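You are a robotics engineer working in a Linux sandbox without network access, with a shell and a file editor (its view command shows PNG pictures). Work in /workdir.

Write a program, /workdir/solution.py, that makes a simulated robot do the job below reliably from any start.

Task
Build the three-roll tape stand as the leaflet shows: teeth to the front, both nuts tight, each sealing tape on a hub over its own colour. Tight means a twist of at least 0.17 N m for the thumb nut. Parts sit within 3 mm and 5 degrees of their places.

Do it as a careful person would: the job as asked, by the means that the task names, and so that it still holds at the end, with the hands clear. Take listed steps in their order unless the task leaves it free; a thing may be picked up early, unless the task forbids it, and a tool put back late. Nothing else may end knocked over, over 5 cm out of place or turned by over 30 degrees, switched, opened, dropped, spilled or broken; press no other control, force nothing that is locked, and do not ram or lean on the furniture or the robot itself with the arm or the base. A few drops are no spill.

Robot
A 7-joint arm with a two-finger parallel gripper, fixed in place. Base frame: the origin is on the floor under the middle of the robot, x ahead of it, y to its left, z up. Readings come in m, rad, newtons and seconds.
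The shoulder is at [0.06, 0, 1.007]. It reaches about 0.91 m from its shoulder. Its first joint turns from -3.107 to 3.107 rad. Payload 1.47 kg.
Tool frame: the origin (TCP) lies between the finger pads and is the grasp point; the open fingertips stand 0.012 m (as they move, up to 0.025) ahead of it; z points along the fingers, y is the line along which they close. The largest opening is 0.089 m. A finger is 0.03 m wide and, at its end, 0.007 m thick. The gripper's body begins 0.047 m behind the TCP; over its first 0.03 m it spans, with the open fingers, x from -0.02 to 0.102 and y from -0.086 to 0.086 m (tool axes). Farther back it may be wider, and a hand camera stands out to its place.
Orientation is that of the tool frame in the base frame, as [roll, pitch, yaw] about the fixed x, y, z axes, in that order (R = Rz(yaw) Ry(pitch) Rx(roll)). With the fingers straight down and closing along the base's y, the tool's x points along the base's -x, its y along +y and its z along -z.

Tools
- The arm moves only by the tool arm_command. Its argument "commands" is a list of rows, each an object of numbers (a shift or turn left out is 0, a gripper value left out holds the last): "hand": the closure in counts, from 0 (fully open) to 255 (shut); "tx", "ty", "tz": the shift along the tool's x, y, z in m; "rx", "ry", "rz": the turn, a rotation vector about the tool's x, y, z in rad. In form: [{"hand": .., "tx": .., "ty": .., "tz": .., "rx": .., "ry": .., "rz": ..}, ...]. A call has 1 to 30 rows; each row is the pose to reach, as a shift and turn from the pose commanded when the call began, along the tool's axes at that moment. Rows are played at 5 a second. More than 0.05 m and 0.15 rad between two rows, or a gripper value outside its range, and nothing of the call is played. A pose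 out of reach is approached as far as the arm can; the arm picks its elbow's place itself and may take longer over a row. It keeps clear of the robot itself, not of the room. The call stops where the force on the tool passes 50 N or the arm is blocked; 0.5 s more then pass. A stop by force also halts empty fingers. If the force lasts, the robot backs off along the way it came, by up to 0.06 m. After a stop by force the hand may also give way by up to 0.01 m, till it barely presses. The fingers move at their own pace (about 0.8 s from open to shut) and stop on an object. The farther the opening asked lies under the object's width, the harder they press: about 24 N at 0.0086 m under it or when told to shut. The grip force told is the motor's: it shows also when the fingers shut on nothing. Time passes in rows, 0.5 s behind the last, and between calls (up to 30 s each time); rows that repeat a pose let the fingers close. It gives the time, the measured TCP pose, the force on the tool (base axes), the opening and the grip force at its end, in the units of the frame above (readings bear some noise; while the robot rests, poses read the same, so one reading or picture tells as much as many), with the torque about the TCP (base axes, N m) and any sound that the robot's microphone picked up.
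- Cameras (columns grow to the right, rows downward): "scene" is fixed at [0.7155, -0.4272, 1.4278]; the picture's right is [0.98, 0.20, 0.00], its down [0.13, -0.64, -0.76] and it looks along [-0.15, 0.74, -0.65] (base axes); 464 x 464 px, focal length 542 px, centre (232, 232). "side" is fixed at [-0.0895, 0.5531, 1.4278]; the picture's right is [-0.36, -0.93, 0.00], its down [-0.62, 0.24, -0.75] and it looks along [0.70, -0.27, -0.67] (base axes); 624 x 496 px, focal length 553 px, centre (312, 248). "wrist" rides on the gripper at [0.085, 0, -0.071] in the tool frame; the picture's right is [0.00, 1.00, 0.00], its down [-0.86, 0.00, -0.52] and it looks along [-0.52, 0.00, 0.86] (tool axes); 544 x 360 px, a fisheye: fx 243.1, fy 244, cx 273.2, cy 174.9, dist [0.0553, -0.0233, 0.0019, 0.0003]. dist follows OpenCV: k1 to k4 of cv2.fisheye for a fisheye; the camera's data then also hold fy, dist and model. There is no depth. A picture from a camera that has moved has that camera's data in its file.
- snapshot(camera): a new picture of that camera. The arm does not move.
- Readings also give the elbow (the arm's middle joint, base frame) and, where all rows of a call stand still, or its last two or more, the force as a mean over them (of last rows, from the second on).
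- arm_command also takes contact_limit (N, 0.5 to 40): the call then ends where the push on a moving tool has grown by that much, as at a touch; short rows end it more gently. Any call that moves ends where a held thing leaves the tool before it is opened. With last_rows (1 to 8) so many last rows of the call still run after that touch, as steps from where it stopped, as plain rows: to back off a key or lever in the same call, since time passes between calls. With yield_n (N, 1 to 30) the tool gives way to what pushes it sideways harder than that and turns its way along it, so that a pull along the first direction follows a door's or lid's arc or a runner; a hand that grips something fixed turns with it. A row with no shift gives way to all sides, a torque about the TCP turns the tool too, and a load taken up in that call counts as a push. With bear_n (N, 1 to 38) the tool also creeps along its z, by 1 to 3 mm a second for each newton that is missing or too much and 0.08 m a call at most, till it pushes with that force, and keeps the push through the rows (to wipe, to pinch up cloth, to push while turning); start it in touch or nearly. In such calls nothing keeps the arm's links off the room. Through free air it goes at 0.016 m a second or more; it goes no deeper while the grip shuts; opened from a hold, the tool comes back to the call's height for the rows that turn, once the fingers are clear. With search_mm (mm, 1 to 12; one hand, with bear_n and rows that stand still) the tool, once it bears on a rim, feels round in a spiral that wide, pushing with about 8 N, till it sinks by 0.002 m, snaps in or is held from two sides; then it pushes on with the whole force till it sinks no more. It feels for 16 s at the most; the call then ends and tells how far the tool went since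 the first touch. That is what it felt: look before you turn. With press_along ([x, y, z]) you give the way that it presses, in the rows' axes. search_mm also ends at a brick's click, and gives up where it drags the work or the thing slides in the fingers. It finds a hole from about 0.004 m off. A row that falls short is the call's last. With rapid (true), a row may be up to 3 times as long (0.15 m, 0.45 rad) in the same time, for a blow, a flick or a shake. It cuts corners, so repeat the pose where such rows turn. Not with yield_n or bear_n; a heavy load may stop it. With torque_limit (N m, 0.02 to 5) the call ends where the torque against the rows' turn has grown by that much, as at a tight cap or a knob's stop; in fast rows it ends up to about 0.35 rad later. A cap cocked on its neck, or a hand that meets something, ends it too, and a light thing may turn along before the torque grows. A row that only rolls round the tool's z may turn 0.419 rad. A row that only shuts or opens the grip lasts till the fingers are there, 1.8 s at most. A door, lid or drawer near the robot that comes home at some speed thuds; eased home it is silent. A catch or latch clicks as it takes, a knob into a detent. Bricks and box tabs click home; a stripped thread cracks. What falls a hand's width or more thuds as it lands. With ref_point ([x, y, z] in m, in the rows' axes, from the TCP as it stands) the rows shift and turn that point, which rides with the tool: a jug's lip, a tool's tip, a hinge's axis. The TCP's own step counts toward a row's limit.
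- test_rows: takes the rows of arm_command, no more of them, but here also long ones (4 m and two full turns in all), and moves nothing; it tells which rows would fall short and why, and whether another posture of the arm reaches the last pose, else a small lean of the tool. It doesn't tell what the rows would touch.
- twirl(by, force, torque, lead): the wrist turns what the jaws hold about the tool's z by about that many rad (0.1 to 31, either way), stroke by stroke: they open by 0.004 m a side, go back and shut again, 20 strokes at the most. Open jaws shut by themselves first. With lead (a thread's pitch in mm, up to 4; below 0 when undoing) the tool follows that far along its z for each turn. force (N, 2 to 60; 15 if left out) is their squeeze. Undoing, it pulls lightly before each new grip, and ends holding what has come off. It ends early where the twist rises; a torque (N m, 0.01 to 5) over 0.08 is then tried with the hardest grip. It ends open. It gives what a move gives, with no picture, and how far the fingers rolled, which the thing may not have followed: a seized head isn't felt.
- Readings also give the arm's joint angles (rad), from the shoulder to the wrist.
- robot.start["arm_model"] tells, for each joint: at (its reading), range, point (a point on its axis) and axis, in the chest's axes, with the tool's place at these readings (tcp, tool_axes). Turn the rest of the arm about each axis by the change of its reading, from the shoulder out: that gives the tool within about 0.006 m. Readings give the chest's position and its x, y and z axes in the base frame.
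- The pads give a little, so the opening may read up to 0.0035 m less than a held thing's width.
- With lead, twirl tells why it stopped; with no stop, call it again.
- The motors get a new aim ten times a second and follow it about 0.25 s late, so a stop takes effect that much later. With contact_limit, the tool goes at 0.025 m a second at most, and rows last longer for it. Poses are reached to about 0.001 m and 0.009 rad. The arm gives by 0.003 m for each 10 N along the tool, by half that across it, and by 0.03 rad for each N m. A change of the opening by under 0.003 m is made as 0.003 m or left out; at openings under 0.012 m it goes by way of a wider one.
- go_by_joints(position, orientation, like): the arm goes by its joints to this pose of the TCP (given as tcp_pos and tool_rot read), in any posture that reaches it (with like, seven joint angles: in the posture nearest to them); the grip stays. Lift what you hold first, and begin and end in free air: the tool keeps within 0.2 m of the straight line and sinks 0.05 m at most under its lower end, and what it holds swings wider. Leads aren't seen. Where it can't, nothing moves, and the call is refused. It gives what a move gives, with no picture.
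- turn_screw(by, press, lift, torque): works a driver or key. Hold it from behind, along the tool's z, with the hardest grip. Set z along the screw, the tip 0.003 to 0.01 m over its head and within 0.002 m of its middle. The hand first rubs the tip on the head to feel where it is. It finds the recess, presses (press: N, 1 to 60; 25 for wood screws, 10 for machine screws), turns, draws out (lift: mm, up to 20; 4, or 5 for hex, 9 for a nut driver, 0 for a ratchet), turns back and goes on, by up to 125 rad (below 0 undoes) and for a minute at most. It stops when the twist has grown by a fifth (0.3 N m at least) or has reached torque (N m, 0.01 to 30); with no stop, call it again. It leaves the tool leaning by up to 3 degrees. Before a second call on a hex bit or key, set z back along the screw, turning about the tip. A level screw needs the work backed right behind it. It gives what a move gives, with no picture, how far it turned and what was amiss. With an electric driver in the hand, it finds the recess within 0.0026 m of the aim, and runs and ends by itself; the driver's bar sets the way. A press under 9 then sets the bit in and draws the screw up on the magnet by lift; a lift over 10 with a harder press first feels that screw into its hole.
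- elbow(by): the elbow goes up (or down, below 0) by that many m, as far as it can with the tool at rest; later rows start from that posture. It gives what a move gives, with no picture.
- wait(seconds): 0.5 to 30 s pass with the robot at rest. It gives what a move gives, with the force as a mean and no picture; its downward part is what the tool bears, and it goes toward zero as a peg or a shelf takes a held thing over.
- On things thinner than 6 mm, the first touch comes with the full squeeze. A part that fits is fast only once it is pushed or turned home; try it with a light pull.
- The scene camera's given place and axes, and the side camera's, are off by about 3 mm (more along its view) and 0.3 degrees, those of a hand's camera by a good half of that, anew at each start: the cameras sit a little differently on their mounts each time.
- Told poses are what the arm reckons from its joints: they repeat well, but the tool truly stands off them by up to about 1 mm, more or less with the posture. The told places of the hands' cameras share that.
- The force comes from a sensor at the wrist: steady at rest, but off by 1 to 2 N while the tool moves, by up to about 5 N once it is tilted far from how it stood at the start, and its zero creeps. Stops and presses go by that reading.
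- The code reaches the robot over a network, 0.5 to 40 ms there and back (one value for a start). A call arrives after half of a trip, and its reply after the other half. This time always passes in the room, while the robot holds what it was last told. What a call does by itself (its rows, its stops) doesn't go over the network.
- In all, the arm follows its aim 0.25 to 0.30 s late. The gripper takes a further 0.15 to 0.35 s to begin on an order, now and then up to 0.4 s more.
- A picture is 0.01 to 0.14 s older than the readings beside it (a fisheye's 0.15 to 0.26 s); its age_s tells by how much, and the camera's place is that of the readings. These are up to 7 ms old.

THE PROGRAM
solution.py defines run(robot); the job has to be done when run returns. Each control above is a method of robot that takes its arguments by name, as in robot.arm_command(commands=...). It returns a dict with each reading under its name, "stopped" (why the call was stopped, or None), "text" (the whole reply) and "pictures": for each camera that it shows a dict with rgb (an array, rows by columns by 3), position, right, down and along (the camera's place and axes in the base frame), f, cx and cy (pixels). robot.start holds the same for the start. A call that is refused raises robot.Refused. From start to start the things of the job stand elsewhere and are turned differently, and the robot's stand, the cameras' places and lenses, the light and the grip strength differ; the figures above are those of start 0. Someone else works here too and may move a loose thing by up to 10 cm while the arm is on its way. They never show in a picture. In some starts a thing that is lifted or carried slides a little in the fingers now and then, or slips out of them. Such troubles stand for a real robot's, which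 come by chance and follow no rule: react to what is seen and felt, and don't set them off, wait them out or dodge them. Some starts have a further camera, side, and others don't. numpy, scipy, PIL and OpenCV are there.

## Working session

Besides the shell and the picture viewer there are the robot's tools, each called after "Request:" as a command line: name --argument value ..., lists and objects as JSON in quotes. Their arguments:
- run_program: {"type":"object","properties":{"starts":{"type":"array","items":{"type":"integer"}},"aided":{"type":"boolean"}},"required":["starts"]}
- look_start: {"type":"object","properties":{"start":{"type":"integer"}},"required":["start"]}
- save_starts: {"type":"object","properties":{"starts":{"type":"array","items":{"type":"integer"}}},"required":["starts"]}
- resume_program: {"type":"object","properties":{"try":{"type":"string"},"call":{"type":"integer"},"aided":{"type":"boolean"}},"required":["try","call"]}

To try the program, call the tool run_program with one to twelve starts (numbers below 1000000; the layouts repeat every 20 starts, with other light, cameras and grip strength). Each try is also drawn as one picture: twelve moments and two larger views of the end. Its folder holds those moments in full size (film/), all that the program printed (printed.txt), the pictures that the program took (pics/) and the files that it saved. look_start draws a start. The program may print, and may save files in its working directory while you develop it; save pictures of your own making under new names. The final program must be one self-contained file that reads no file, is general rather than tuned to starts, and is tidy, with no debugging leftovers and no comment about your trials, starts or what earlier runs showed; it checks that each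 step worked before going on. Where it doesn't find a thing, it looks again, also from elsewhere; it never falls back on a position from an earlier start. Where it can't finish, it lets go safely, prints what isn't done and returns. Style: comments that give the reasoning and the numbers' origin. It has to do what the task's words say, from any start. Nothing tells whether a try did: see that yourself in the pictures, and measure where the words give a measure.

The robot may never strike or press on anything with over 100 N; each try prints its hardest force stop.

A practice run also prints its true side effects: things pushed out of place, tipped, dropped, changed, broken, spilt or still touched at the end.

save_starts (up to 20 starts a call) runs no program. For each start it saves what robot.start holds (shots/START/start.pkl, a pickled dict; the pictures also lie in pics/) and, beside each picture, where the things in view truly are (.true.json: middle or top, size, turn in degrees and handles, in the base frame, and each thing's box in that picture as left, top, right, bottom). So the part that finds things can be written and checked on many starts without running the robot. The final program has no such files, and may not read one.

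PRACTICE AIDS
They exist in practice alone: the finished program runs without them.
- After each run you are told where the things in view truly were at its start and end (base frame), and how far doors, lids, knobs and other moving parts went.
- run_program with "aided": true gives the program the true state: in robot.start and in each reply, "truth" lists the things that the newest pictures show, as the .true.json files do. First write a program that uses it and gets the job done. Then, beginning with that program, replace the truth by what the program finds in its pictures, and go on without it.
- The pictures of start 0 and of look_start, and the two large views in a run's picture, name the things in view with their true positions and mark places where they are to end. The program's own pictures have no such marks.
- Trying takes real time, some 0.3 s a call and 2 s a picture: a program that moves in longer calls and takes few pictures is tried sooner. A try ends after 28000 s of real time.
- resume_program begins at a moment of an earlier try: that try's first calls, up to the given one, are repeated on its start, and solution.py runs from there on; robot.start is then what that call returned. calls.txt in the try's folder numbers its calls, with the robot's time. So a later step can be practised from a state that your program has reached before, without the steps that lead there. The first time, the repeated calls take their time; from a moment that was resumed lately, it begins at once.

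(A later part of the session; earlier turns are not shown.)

```bash
cd /workdir && cat $(ls -d runs/* | tail -1)/log.txt | sed 's/up \[0.0, 0.0, 1.0\]//; s/  */ /g' | cut -c1-150 | tail -n +11 | head -150
```

```text
[44 v8 39s] best rest of rod and bar [323. 113. 730.] d 0.66 
[44 v8 39s] spy 2 rest of rod and bar [323. 113. 730.] 0.66 
[59 v11 47s] best rest of rod and bar [323. 113. 730.] d [-0.3 -0.1 0.3 0. 0. 1.5] 0.65 
[59 v11 47s] best guide rod [350. 113. 750.] up [-1.0, 0.0, 0.0] d [ 0.6 -0.4 0.1 -0.1 0. 0. ] 0.62 err [ 0. -1. -0.] tilt 9
[59 v11 48s] best tear bar [301. 114. 745.] d [-0.1 -0.1 -1. 0. 0. -0.7] 0.74 err [ 1. -0. -1.] tilt 0
[59 v11 57s] best roll holder [ 429. -402. 731.] d 0.75 
[59 v11 57s] spy 3 roll holder [ 429. -402. 731.] 0.75 
[73 v14 65s] best roll holder [ 428. -402. 730.] d [-0.3 -0.2 -1. 0. 0. -0.3] 0.74 err [ 0. -1. 12.] tilt 0
[73 v14 65s] best sealing tape [ 340. -436. 766.] d [-0.2 -0.3 -0.4 0. 0. -0. ] 0.74 err [-0. -1. -1.] tilt 0
[73 v14 65s] best sealing tape [ 430. -430. 766.] d [-0. 0. -0.6 0. 0. -0. ] 0.78 err [ 0. -1. -1.] tilt 0
[73 v14 65s] best sealing tape [ 520. -424. 766.] d [-0.2 0.2 -0.3 0. 0. -0. ] 0.81 err [ 0. -0. -1.] tilt 0
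[73 v14 65s] best roll hub [ 335. -362. 756.] d [ 0.3 -0.1 0.7 0. 0. -0. ] 0.84 err [ 0. -1. 0.] tilt 0
[73 v14 65s] best roll hub [ 425. -356. 756.] d [ 0.2 0. 0.8 0. 0. -0. ] 0.88 err [ 0. -1. 0.] tilt 0
[73 v14 65s] best roll hub [ 515. -350. 757.] d [ 0.2 0. 0.9 0. 0. -0. ] 0.78 err [ 0. -0. 1.] tilt 0
[73 v14 68s] best thumb nut [ 298. -203. 736.] d 0.67 err [ 1. -2. -1.] tilt 0
[73 v14 68s] spy 4 thumb nut [ 298. -203. 736.] 0.67 err [ 1. -2. -1.] tilt 0
[73 v14 70s] best thumb nut [ 328. -152. 737.] d 0.65 err [ 1. -1. -0.] tilt 0
[73 v14 70s] spy 5 thumb nut [ 328. -152. 737.] 0.65 err [ 1. -1. -0.] tilt 0
[73 v14 70s] ADVANCE ['fitting a cheek plate'] []
[74 v14 71s] choose cheek plate ('cost 0.0 w12 lean 0/0 room 2.1', [444.0, -143.0, 743.0], [0.0, 0.0, 1.0])
[80 v15 74s] refit cheek plate [-0.3 -0.4 -0.3 0. 0. -0.1] 0.74 
[83 v16 75s] refit cheek plate [ 0.2 0.1 0.1 0. 0. -0.6] 0.65 
[83 v16 75s] refit cheek plate [-0.1 -0.1 -0.1 0. 0. 0.1] 0.68 
[84 v16 76s] feel left 0.4 calls 1 [-0.3 0.7 0.2]
[90 v17 79s] held cheek plate [ 0.1 0.3 -0.7 1.8 -1.6 -3. ] 0.70 w12.1 err [ 0. -0. -0.] tilt 0 
[96 v18 83s] held cheek plate [-0.2 0.3 -0.3 -0.3 -0.6 0.1] 0.65 w12.1 err [ 1. -0. 0.] tilt 0 
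[96 v18 83s] refit base [0.4 0.3 0.5 0. 0. 0.7] 0.85 
[100 v19 85s] held cheek plate [-0.3 0. 0.4 -0.7 -1.4 -0.1] 0.69 w12.1 err [ 1. -1. -1.] tilt 0 
[100 v19 85s] refit base [-0.3 -0.4 -0.1 0. 0. -0.8] 0.82 
[103 v19 87s] feel left 1.4 calls 2 [-0.2 1.2 2.1]
[103 v19 87s] offer True [ 0.2 0.4 -0.2 -1.6 -1.2 -1.2]
[108 v20 88s] refit base [0.2 0.2 0.1 0. 0. 0.1] 0.75 
[108 v20 89s] best cheek plate [ 445. -143. 744.] up [0.0, -0.0, 1.0] d [ 0.3 0.2 -0.1 -0.1 -0.2 -1.2] 0.76 err [ 1. -1. -0.] tilt 0
[108 v20 89s] ADVANCE ['fitting a cheek plate'] []
[109 v20 89s] choose cheek plate ('cost 0.0 w12 lean 0/0 room 2.0', [485.0, -154.0, 744.0], [0.0, 0.0, 1.0])
[115 v21 91s] refit cheek plate [-0.4 -0.1 -0.4 0. 0. -0.2] 0.78 
[118 v22 92s] refit cheek plate [ 0.2 -0.4 -0.1 0. 0. 0.5] 0.66 
[118 v22 92s] refit cheek plate [-0.1 0.1 -0.1 0. 0. -0.5] 0.71 
[119 v22 93s] feel left 0.8 calls 1 [0. 0.6 0.5]
[125 v23 96s] held cheek plate [-0.2 1.1 -0.9 5.4 -1.2 2.2] 0.56 w12.1 err [-1. -1. -1.] tilt 1 
[131 v24 100s] held cheek plate [-0.2 0.4 -0.3 1.4 -0.5 -0.6] 0.67 w12.1 err [ 0. -1. 0.] tilt 0 
[131 v24 100s] refit base [-0.2 -0.2 0.1 0. 0. 0.3] 0.82 
[135 v25 103s] held cheek plate [-0.2 -0.1 0.3 0.5 -1.3 0.5] 0.70 w12.1 err [ 0. -0. -1.] tilt 0 
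[135 v25 103s] refit base [-0.3 -0. -0.1 0. 0. -0.8] 0.78 
[137 v25 104s] feel left 1.2 calls 1 [-0.5 -0.1 0.5]
[137 v25 104s] offer True [ 0.4 0. -0.4 -3. 2.1 -0. ]
[142 v26 106s] refit base [ 0.3 -0. -0.4 0. 0. 0.3] 0.75 
[142 v26 106s] best cheek plate [ 485. -154. 743.] up [0.02, -0.0, 1.0] d [ 0.8 0.4 -0.1 -2.6 -15.2 -0.3] 0.77 err [ 1. -1. -1.] tilt 0
[142 v26 106s] ADVANCE ['fitting a cheek plate'] []
[143 v26 107s] choose cheek plate ('cost 0.0 w12 lean 0/0 room 1.9', [525.0, -165.0, 743.0], [0.0, 0.0, 1.0])
[148 v27 109s] refit cheek plate [ 0.2 0.1 -0.8 0. 0. 0.3] 0.76 
[151 v28 110s] refit cheek plate [ 0.1 0.5 0.2 0. 0. -1.6] 0.71 
[151 v28 110s] refit cheek plate [-0.1 -0.1 -0.4 0. 0. 1. ] 0.70 
[152 v28 111s] feel left 0.6 calls 1 [-0.1 0.7 0.1]
[158 v29 114s] held cheek plate [-0.2 0.4 -1. 2. 5.8 0.5] 0.67 w12.1 err [ 0. -0. -0.] tilt 1 
[163 v30 118s] held cheek plate [ 0.2 -0.9 -0.1 -0.4 -2.2 1.6] 0.68 w12.1 err [-0. -0. -0.] tilt 0 
[163 v30 118s] refit base [ 0. -0.1 0.2 0. 0. 0.8] 0.78 
[167 v31 120s] held cheek plate [ 0.2 0. 0.2 1.7 -3.6 0.4] 0.72 w12.1 err [ 1. -0. -0.] tilt 0 
[167 v31 120s] refit base [-0.1 0.2 -0.1 0. 0. 0.3] 0.73 
[170 v31 121s] feel left 1.7 calls 2 [-0.7 -0.1 2.5]
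[170 v31 121s] offer True [ 0.2 0.2 0.2 -1. -3.3 -1.5]
[175 v32 123s] refit base [-0. -0.1 0.1 0. 0. 0.1] 0.72 
[175 v32 124s] best cheek plate [ 525. -165. 744.] up [-0.0, 0.01, 1.0] d [ 0.3 0.8 -0.1 5.7 1.9 -0.1] 0.80 err [ 0. -1. -0.] tilt 0
[175 v32 124s] ADVANCE ['fitting a cheek plate'] []
[176 v32 124s] choose cheek plate ('cost 0.0 w12 lean 0/0 room 20.4', [565.0, -176.0, 744.0], [0.0, 0.0, 1.0])
[181 v33 126s] refit cheek plate [ 0. -0.2 -0.8 0. 0. 1.2] 0.76 
[184 v34 127s] refit cheek plate [-0.3 -0.5 -0.2 0. 0. -0.6] 0.65 
[184 v34 127s] refit cheek plate [ 0.2 0.2 0.1 0. 0. -0. ] 0.67 
[185 v34 128s] feel left 0.3 calls 1 [-0.3 0.5 -0.1]
[191 v35 132s] held cheek plate [-0.1 0.6 -0.5 3.4 -2.3 -1.1] 0.55 w12.1 err [ 0. -0. -0.] tilt 1 
[196 v36 136s] held cheek plate [-0.3 0.8 -0.5 4.4 -4.5 1.1] 0.65 w12.1 err [ 1. -0. -0.] tilt 1 
[196 v36 136s] refit base [-0.1 -0.2 -0.2 0. 0. -0.6] 0.76 
[200 v37 139s] held cheek plate [ 0.2 0.1 -0.4 4.8 -2.1 1.1] 0.69 w12.1 err [ 1. -1. 0.] tilt 1 
[200 v37 139s] refit base [0. 0. 0.1 0. 0. 1. ] 0.72 
[203 v37 141s] feel left 2.2 calls 2 [0. 0.4 0.4]
[203 v37 141s] offer True [ 0.4 0.3 0.7 -6.9 -3.6 3.8]
[208 v38 143s] refit base [ 0.1 -0.1 -0. 0. 0. -0.3] 0.61 
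[208 v38 143s] best cheek plate [ 565. -176. 744.] up [-0.01, 0.0, 1.0] d [-0.4 0.3 0.1 1.7 7. 2.1] 0.74 err [ 0. -0. -0.] tilt 0
[208 v38 143s] ADVANCE ['fitting a guide rod'] []
[209 v38 144s] choose guide rod ('cost 0.6 w8 lean 43/45 room 4.8', [499.0, -181.0, 782.0], [-1.0, 0.0, 0.0])
[215 v39 147s] refit guide rod [ 0.1 0.2 -0.8 1.8 0.5 0. ] 0.68 
[218 v40 148s] refit guide rod [ 0.7 -0.4 0.4 2.3 0.6 -0. ] 0.67 
[218 v40 148s] refit guide rod [-0.3 0.3 -0.3 -0.6 -0.2 -0. ] 0.64 
[219 v40 149s] feel left 0.8 calls 1 [-0.6 0.9 0. ]
[225 v41 152s] held guide rod [-1.2 0. 5.8 -0.3 -0.8 1.2] 0.84 w8.1 err [-1. -4. -5.] tilt 9 SLID
[232 v42 157s] held guide rod [-0. 0.7 -0.1 -1.1 -0.5 1.6] 0.77 w8.1 err [ 3. -1. -5.] tilt 24 
[232 v42 157s] refit base [-0. -0.2 -0.2 0. 0. 0.5] 0.69 
[236 v43 160s] held guide rod [-0.1 0.3 0.1 -0.1 -0.8 -0.9] 0.75 w8.1 err [ 3. -1. -5.] tilt 24 
[236 v43 160s] refit base [-0.4 0.2 0.3 0. 0. -0.2] 0.75 
[238 v43 161s] feel left 1.0 calls 1 [0.9 0.8 0.1]
[238 v43 161s] offer True [ 1.6 -0.2 1. 2. -0.9 -2.9]
[243 v44 163s] refit base [ 0.2 -0.2 -0.4 0. 0. -1.7] 0.64 
[243 v44 164s] best guide rod [ 499. -180. 779.] up [-1.0, -0.0, -0.01] d [ 2.3 1.1 -0.1 10.1 9.1 -0.1] 0.58 err [ 2. -0. -3.] tilt 27
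[243 v44 164s] ADVANCE ['fitting a guide rod'] ['guide rod']
[261 v47 171s] refit base [ 0.3 0.5 0.1 0. 0. -0.1] 0.68 
[261 v47 173s] best guide rod [ 497. -180. 782.] up [-1.0, -0.0, 0.0] d [ -0.5 0.7 -1.6 3139.9 0.2 -1.1] 0.46 err [ 0. -0. -0.] tilt 27
[261 v47 178s] best guide rod [ 497. -180. 782.] up [-1.0, 0.0, -0.0] d [-0.5 0.7 -1.6 -1.6 0.9 0.1] 0.44 err [ 0. -0. -0.] tilt 27
[261 v47 178s] spy 6 guide rod [ 497. -180. 782.] 0.46 err [ 0. -0. -0.] tilt 27
[261 v47 178s] choose tear bar ('cost 0.6 w20 lean 0/0 room 12.5', [491.0, -208.0, 787.0], [0.0, 0.0, 1.0])
[266 v48 182s] refit tear bar [-0.1 -0. 0.1 0. 0. 0.1] 0.79 
[269 v49 184s] refit tear bar [-0. -0. -0. 0. 0. -0.1] 0.75 
[269 v49 184s] refit tear bar [0. 0. 0. 0. 0. 0.] 0.77 
[270 v49 184s] feel left 0.5 calls 1 [-0.3 0.6 0.1]
[276 v50 188s] held tear bar [ 0.6 0. -0. 0.9 -0.5 -1.3] 0.75 w20.1 err [ 0. -1. -1.] tilt 0 
[282 v51 192s] held tear bar [-0.2 0.5 -0.3 0.9 -0.2 -0.5] 0.64 w20.1 err [ 0. -1. -1.] tilt 0 
[282 v51 192s] refit base [-0.3 0.4 -0.1 0. 0. -1.6] 0.68 
[286 v52 194s] held tear bar [ 0.2 0.1 -0.1 0.7 1.1 -0.1] 0.65 w20.1 err [ 0. -0. -1.] tilt 0 
[286 v52 194s] refit base [ 0.1 -0.3 0.2 0. 0. 3.1] 0.80 
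[289 v52 196s] feel left 2.4 calls 2 [-0.2 0.7 0.1]
[289 v52 196s] offer True [ 0.7 0.2 0.7 -0.4 -1.5 -2.2]
[294 v53 198s] refit base [ 0.2 -0. -0.1 0. 0. -0.6] 0.57 
[294 v53 198s] best tear bar [ 492. -208. 788.] up [0.01, 0.02, 1.0] d [ 0.3 0.2 0.9 23. -7.2 -1.3] 0.68 err [ 1. -1. -1.] tilt 0
[294 v53 198s] ADVANCE ['fitting a thumb nut'] []
[295 v53 199s] choose thumb nut ('cost 0.0 w24 lean 0/0 room 3.0', [407.0, -184.0, 807.0], [0.0, 0.0, 1.0])
[300 v54 201s] refit thumb nut [ 0.3 0.2 -0.7 0. 0. 0. ] 0.71 
[303 v55 203s] refit thumb nut [-1.2 -0.3 -0.7 0. 0. 0. ] 0.68 
[303 v55 203s] refit thumb nut [ 0.2 0.1 -0. 0. 0. 0. ] 0.63 
[304 v55 203s] feel left 0.9 calls 1 [-0.3 0.6 -0.1]
[310 v56 207s] held thumb nut [-0.4 1.5 -0.3 -0.3 -0.1 -0. ] 0.56 w23.2 err [ 0. -2. -1.] tilt 0 
[315 v57 212s] held thumb nut [ 0.6 -0.5 0.9 0.5 3.9 -0. ] 0.57 w23.2 err [-2. 2. -3.] tilt 0 
[315 v57 212s] refit base [-0.1 0.2 -0.2 0. 0. 2.6] 0.68 
[319 v58 214s] held thumb nut [-0.2 -0.1 0.2 0.2 1.6 0. ] 0.55 w23.2 err [-1. 1. -3.] tilt 0 
[319 v58 214s] refit base [0.1 0.2 0.1 0. 0. 0. ] 0.66 
[322 v58 216s] feel left 7.6 calls 2 [-0.3 0.7 0.8]
 STOP 324 arm_command stopped in row 3: it sank and bears again, or is held from two sides; the commanded pose i
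[324 v58 221s] offer True [-2.9 -0.7 -2.8 0.3 -7.4 -2.1]
[329 v59 223s] refit base [-0.1 -0.1 0. 0. 0. -1.5] 0.71 
[329 v59 223s] best thumb nut [ 406. -184. 807.] up [0.01, -0.0, 1.0] d [-0.3 -0.2 0. -3.7 -5. 0. ] 0.71 err [ 0. -0. -1.] tilt 0
[329 v59 223s] ADVANCE ['tightening a thumb nut'] []
[334 v60 225s] refit base [-0.2 -0.1 -0.1 0. 0. -1.4] 0.78 
[334 v60 225s] refit thumb nut [-0.3 -0.1 -0.3 0. 0. 0. ] 0.66 
[335 v60 226s] feel left 0.6 calls 1 [-0.3 0.5 0.4]
[346 v61 306s] refit base [-0.5 0.3 -0.5 0. 0. -1.5] 0.74 
[346 v61 307s] best thumb nut [ 405. -184. 801.] up [-0.0, 0.0, 1.0] d [-1.3 -0.4 -1. 0.5 3.6 0. ] 0.79 err [-1. -1. -2.] tilt 0
[346 v61 307s] tight True [(18.5, None), (15.708, None), (3.822, 'the twist at the wrist rose to the torque asked for')] [0.27, 0.26]
[346 v61 307s] ADVANCE ['fitting a thumb nut'] []
[347 v61 307s] choose thumb nut ('cost 0.0 w24 lean 0/0 room 3.2', [576.0, -231.0, 807.0], [0.0, 0.0, 1.0])
[351 v62 309s] refit thumb nut [-0.1 0.2 -0.6 0. 0. 0. ] 0.62 
[354 v63 310s] refit thumb nut [-0.4 -0.2 -0.5 0. 0. 0. ] 0.65 
[354 v63 310s] refit thumb nut [-0.2 0.1 -0.4 0. 0. 0. ] 0.63 
[355 v63 311s] feel left 1.0 calls 1 [-0.4 0.4 0.2]
[361 v64 314s] held thumb nut [-0.6 -0.2 -0.1 0. 2.5 0. ] 0.52 w23.2 err [ 1. -2. -2.] tilt 0 
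[367 v65 318s] held thumb nut [ 0.3 -0.1 0.5 0.2 1.2 0. ] 0.50 w23.2 err [-2. -1. -2.] tilt 0 
[367 v65 318s] refit base [-0.4 -0.2 -0.1 0. 0. -1.7] 0.73 
[371 v66 320s] held thumb nut [ 0. 0.1 0.2 0.1 2.4 -0. ] 0.51 w23.2 err [-2. -1. -3.] tilt 0 
[371 v66 320s] refit base [ 0.2 -0.1 0.3 0. 0. -0.5] 0.74 
[374 v66 322s] feel left 7.8 calls 2 [-0.3 0.4 0.4]
 STOP 376 arm_command stopped in row 3: it sank and bears again, or is held from two sides; the commanded pose i
[376 v66 326s] offer True [-1.7 -0.1 -2.1 -2.8 -4.1 -0. ]
[381 v67 328s] refit base [ 0.1 -0.1 -0.3 0. 0. -0.3] 0.74 
```

```bash
cd /workdir && wc -l runs/019_start23/log.txt && sed -n 160,330p runs/019_start23/log.txt | cut -c1-220
```

```text
317 runs/019_start23/log.txt
[381 v67 328s]   refit base [ 0.1 -0.1 -0.3  0.   0.  -0.3] 0.74 
[381 v67 328s]   best thumb nut [ 574. -232.  804.] up [-0.01, 0.0, 1.0] d [-1.8 -0.1 -2.1  2.6  9.4 -0. ] 0.74 err [-1. -1. -4.] tilt 0
[381 v67 328s] ADVANCE ['fitting a thumb nut'] ['thumb nut']
[394 v70 334s]   refit base [ 0.1 -0.1  0.7  0.   0.  -0.6] 0.67 
[394 v70 335s]   best thumb nut [ 575. -231.  807.] up [0.0, 0.03, 1.0] d [-0.  -0.1  0.5 25.9 -1.5  0.3] 0.58 err [ 0. -0. -1.] tilt 0
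[394 v70 336s]   best thumb nut [ 725. -237.  777.] up [-0.81, 0.06, 0.58] d  0.63 err [150.  -6. -31.] tilt 0
[394 v70 336s] spy 7 thumb nut [ 725. -237.  777.] 0.63 err [150.  -6. -31.] tilt 0
[408 v73 344s]   best thumb nut [ 576. -232.  807.] up [0.04, -0.03, 1.0] d [  0.2  -0.5   0.9 -28.1 -41.9   0.3] 0.53 err [ 1. -1. -1.] tilt 0
[408 v73 345s]   best thumb nut [ 874. -327.  781.] up [-0.99, -0.02, 0.13] d  0.57 err [299. -96. -27.] tilt 0
[408 v73 345s] spy 8 thumb nut [ 874. -327.  781.] 0.57 err [299. -96. -27.] tilt 0
NEWKEY 414 arm_command stops so far 1, the hardest at 54 N
   STOP 414 arm_command stopped in row 2: the force on the tool passed its limit at 54 N (the readings are from af
Trying again: the arm was stopped: stopped in row 2: the force on the tool passed its limit at 54 N (the readings are from after the stop); the commanded pose is now the measured one
[414 v74 349s] ADVANCE ['fitting a thumb nut'] ['thumb nut']
NEWKEY 415 wait stops so far 1, the hardest at 54 N
NEWKEY 416 go_by_joints stops so far 1, the hardest at 54 N
NEWKEY 417 go_by_joints stops so far 1, the hardest at 54 N
NEWKEY 418 arm_command stops so far 1, the hardest at 54 N
NEWKEY 419 wait stops so far 1, the hardest at 54 N
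NEWKEY 421 go_by_joints stops so far 1, the hardest at 54 N
NEWKEY 422 arm_command stops so far 1, the hardest at 54 N
NEWKEY 423 wait stops so far 1, the hardest at 54 N
NEWKEY 425 go_by_joints stops so far 1, the hardest at 54 N
NEWKEY 426 arm_command stops so far 1, the hardest at 54 N
NEWKEY 427 wait stops so far 1, the hardest at 54 N
[428 v77 354s]   refit base [-0.  -0.1  0.1  0.   0.  -0. ] 0.67 
[428 v77 355s]   best thumb nut [ 575. -231.  807.] up [-0.02, -0.0, 1.0] d [-0.2 -0.3  0.8 -2.6 15.8  0.3] 0.53 err [ 0. -0. -1.] tilt 0
[428 v77 357s]   best thumb nut [ 575. -231.  807.] up [-0.02, -0.0, 1.0] d [-0.2 -0.3  0.8 -2.6 15.8  0.3] 0.53 err [ 0. -0. -1.] tilt 0
[428 v77 357s] spy 9 thumb nut [ 575. -231.  807.] 0.53 err [ 0. -0. -1.] tilt 0
NEWKEY 429 go_by_joints stops so far 1, the hardest at 54 N
NEWKEY 430 arm_command stops so far 1, the hardest at 54 N
NEWKEY 431 wait stops so far 1, the hardest at 54 N
[432 v78 359s]   refit base [ 0.   0.2 -0.2  0.   0.   1.1] 0.77 
[432 v78 359s]   refit thumb nut [-0.3  0.3 -0.6  0.   0.  -0. ] 0.66 
NEWKEY 433 arm_command stops so far 1, the hardest at 54 N
[433 v78 359s]   feel left 0.3 calls 1 [-0.6  0.4  0.3]
NEWKEY 434 twirl stops so far 1, the hardest at 54 N
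NEWKEY 435 twirl stops so far 1, the hardest at 54 N
NEWKEY 436 twirl stops so far 1, the hardest at 54 N
NEWKEY 437 wait stops so far 1, the hardest at 54 N
NEWKEY 438 arm_command stops so far 1, the hardest at 54 N
NEWKEY 439 arm_command stops so far 1, the hardest at 54 N
NEWKEY 440 arm_command stops so far 1, the hardest at 54 N
NEWKEY 441 arm_command stops so far 1, the hardest at 54 N
NEWKEY 442 arm_command stops so far 1, the hardest at 54 N
NEWKEY 443 arm_command stops so far 1, the hardest at 54 N
NEWKEY 444 arm_command stops so far 1, the hardest at 54 N
NEWKEY 445 arm_command stops so far 1, the hardest at 54 N
NEWKEY 446 wait stops so far 1, the hardest at 54 N
[447 v79 430s]   refit base [-0.2 -0.3  0.3  0.   0.  -3.1] 0.76 
[447 v79 430s]   best thumb nut [ 576. -232.  801.] up [-0.02, 0.0, 1.0] d [ 1.  -0.2 -1.3  0.  16.1  0. ] 0.81 err [ 1. -1. -2.] tilt 0
[447 v79 430s]   tight True [(19.199, None), (15.708, None), (2.548, 'the twist at the wrist rose to the torque asked for')] [0.12, 0.2, 0.22, 0.26, 0.32]
[447 v79 430s] ADVANCE ['fitting a roll of tape'] []
NEWKEY 448 wait stops so far 1, the hardest at 54 N
[448 v79 431s] choose roll hub ('cost 0.0 w31 lean 30/30 room 11.9', [430.0, -430.0, 766.0], [0.0, 0.0, 1.0])
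NEWKEY 449 go_by_joints stops so far 1, the hardest at 54 N
NEWKEY 450 go_by_joints stops so far 1, the hardest at 54 N
NEWKEY 451 arm_command stops so far 1, the hardest at 54 N
NEWKEY 452 wait stops so far 1, the hardest at 54 N
[453 v80 434s]   refit roll hub [-0.2 -0.2 -0.3  0.   0.   0. ] 0.95 
NEWKEY 454 arm_command stops so far 1, the hardest at 54 N
NEWKEY 455 wait stops so far 1, the hardest at 54 N
[456 v81 435s]   refit roll hub [-0.1  0.2 -0.2  0.   0.  -0. ] 0.97 
[456 v81 435s]   refit roll hub [ 0.  -0.1 -0.1  0.   0.   0. ] 0.95 
NEWKEY 457 arm_command stops so far 1, the hardest at 54 N
[457 v81 435s]   feel left 1.0 calls 1 [0.  0.1 0.8]
NEWKEY 458 arm_command stops so far 1, the hardest at 54 N
NEWKEY 459 arm_command stops so far 1, the hardest at 54 N
NEWKEY 460 arm_command stops so far 1, the hardest at 54 N
NEWKEY 461 wait stops so far 1, the hardest at 54 N
NEWKEY 463 wait stops so far 1, the hardest at 54 N
[463 v82 438s]   held roll hub [ 0.   0.7 -0.4 -0.5 -1.2 -1.2] 0.81 w30.4 err [ 0. -1. -1.] tilt 1 
NEWKEY 464 go_by_joints stops so far 1, the hardest at 54 N
NEWKEY 465 go_by_joints stops so far 1, the hardest at 54 N
NEWKEY 466 arm_command stops so far 1, the hardest at 54 N
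NEWKEY 467 wait stops so far 1, the hardest at 54 N
NEWKEY 469 wait stops so far 1, the hardest at 54 N
[469 v83 443s]   held roll hub [ 0.1 -1.3 -0.2  0.4  5.   1. ] 0.71 w30.4 err [ 1. -1. -0.] tilt 1 
[469 v83 443s]   refit sealing tape [ 0.5  0.5 -0.1  0.   0.   0. ] 0.84 
NEWKEY 470 arm_command stops so far 1, the hardest at 54 N
NEWKEY 471 wait stops so far 1, the hardest at 54 N
NEWKEY 473 wait stops so far 1, the hardest at 54 N
[473 v84 445s]   held roll hub [-0.2 -0.1 -0.2 -0.2  1.4 -0.5] 0.75 w30.4 err [ 1.  0. -0.] tilt 1 
[473 v84 445s]   refit sealing tape [ 0.1  0.5 -0.1  0.   0.   0. ] 0.75 
NEWKEY 474 arm_command stops so far 1, the hardest at 54 N
NEWKEY 475 arm_command stops so far 1, the hardest at 54 N
NEWKEY 476 arm_command stops so far 1, the hardest at 54 N
[476 v84 447s]   feel left 14.8 calls 2 [-1.1  0.6  0.8]
[476 v84 447s]   offer True [ 1.2  0.2 13.3  3.7 -5.3 -1.1]
NEWKEY 477 arm_command stops so far 1, the hardest at 54 N
NEWKEY 478 arm_command stops so far 1, the hardest at 54 N
NEWKEY 479 arm_command stops so far 1, the hardest at 54 N
NEWKEY 480 wait stops so far 1, the hardest at 54 N
[481 v85 448s]   refit sealing tape [-0.5 -0.5 -0.3  0.   0.  -0. ] 0.59 
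[481 v85 448s]   best roll hub [ 430. -429.  766.] up [0.0, -0.0, 1.0] d [-0.3 -0.2  0.1 -0.8 -1.   0. ] 0.95 err [ 1. -0. -1.] tilt 0
[481 v85 448s] ADVANCE ['fitting a roll of tape'] []
NEWKEY 482 wait stops so far 1, the hardest at 54 N
[482 v85 450s] choose tape on its hub ('cost 0.6 w58 lean 60/-30 room 0.2', [469.0, -125.0, 789.0], [-1.0, 0.0, 0.0])
NEWKEY 483 arm_command stops so far 1, the hardest at 54 N
Trying again: a pose is out of reach
[483 v85 450s] ADVANCE ['fitting a roll of tape'] []
NEWKEY 484 wait stops so far 1, the hardest at 54 N
[484 v85 451s] choose tape on its hub ('cost 0.6 w58 lean 60/-30 room 0.2', [469.0, -125.0, 789.0], [-1.0, 0.0, 0.0])
Trying again: a pose is out of reach
[484 v85 451s] ADVANCE ['fitting a roll of tape'] []
NEWKEY 485 wait stops so far 1, the hardest at 54 N
[485 v85 453s] choose tape on its hub ('cost 0.6 w58 lean 60/-30 room 0.2', [469.0, -125.0, 789.0], [-1.0, 0.0, 0.0])
Trying again: a pose is out of reach
[485 v85 453s] ADVANCE ['fitting a roll of tape'] []
NEWKEY 486 wait stops so far 1, the hardest at 54 N
[486 v85 454s] choose tape on its hub ('cost 0.6 w58 lean 60/-30 room 0.2', [469.0, -125.0, 789.0], [-1.0, 0.0, 0.0])
Trying again: a pose is out of reach
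[486 v85 454s] ADVANCE ['fitting a roll of tape'] []
NEWKEY 487 wait stops so far 1, the hardest at 54 N
[487 v85 456s] choose tape on its hub ('cost 0.6 w58 lean 60/-30 room 0.2', [469.0, -125.0, 789.0], [-1.0, 0.0, 0.0])
Trying again: a pose is out of reach
[487 v85 456s] ADVANCE ['fitting a roll of tape'] []
NEWKEY 488 wait stops so far 1, the hardest at 54 N
[488 v85 457s] choose tape on its hub ('cost 0.6 w58 lean 60/-30 room 0.2', [469.0, -125.0, 789.0], [-1.0, 0.0, 0.0])
Trying again: a pose is out of reach
[488 v85 457s] ADVANCE ['fitting a roll of tape'] []
NEWKEY 489 wait stops so far 1, the hardest at 54 N
[489 v85 459s] choose tape on its hub ('cost 0.6 w58 lean 60/-30 room 0.2', [469.0, -125.0, 789.0], [-1.0, 0.0, 0.0])
Trying again: a pose is out of reach
[489 v85 459s] ADVANCE ['fitting a roll of tape'] []
NEWKEY 490 wait stops so far 1, the hardest at 54 N
[490 v85 461s] choose tape on its hub ('cost 0.6 w58 lean 60/-30 room 0.2', [469.0, -125.0, 789.0], [-1.0, 0.0, 0.0])
Trying again: a pose is out of reach
[490 v85 461s] ADVANCE ['fitting a roll of tape'] []
NEWKEY 491 wait stops so far 1, the hardest at 54 N
[491 v85 462s] choose tape on its hub ('cost 0.6 w58 lean 60/-30 room 0.2', [469.0, -125.0, 789.0], [-1.0, 0.0, 0.0])
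Trying again: a pose is out of reach
[491 v85 462s] ADVANCE ['fitting a roll of tape'] []
NEWKEY 492 wait stops so far 1, the hardest at 54 N
[492 v85 464s] choose tape on its hub ('cost 0.6 w58 lean 60/-30 room 0.2', [469.0, -125.0, 789.0], [-1.0, 0.0, 0.0])
Trying again: a pose is out of reach
[492 v85 464s] ADVANCE ['fitting a roll of tape'] []
NEWKEY 493 wait stops so far 1, the hardest at 54 N
[493 v85 465s] choose tape on its hub ('cost 0.6 w58 lean 60/-30 room 0.2', [469.0, -125.0, 789.0], [-1.0, 0.0, 0.0])
Trying again: a pose is out of reach
[493 v85 465s] ADVANCE ['fitting a roll of tape'] []
NEWKEY 494 wait stops so far 1, the hardest at 54 N
[494 v85 467s] choose tape on its hub ('cost 0.6 w58 lean 60/-30 room 0.2', [469.0, -125.0, 789.0], [-1.0, 0.0, 0.0])
Trying again: a pose is out of reach
[494 v85 467s] ADVANCE ['fitting a roll of tape'] []
NEWKEY 495 wait stops so far 1, the hardest at 54 N
[495 v85 469s] choose tape on its hub ('cost 0.6 w58 lean 60/-30 room 0.2', [469.0, -125.0, 789.0], [-1.0, 0.0, 0.0])
Trying again: a pose is out of reach
[495 v85 469s] ADVANCE ['fitting a roll of tape'] []
NEWKEY 496 wait stops so far 1, the hardest at 54 N
[496 v85 470s] choose tape on its hub ('cost 0.6 w58 lean 60/-30 room 0.2', [469.0, -125.0, 789.0], [-1.0, 0.0, 0.0])
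Trying again: a pose is out of reach
[496 v85 470s] ADVANCE ['fitting a roll of tape'] []
NEWKEY 497 wait stops so far 1, the hardest at 54 N
[497 v85 472s] choose tape on its hub ('cost 0.6 w58 lean 60/-30 room 0.2', [469.0, -125.0, 789.0], [-1.0, 0.0, 0.0])
Trying again: a pose is out of reach
NEWKEY 498 wait stops so far 1, the hardest at 54 N
Not done: fitting a roll of tape, fitting a roll of tape, fitting a roll of tape
```

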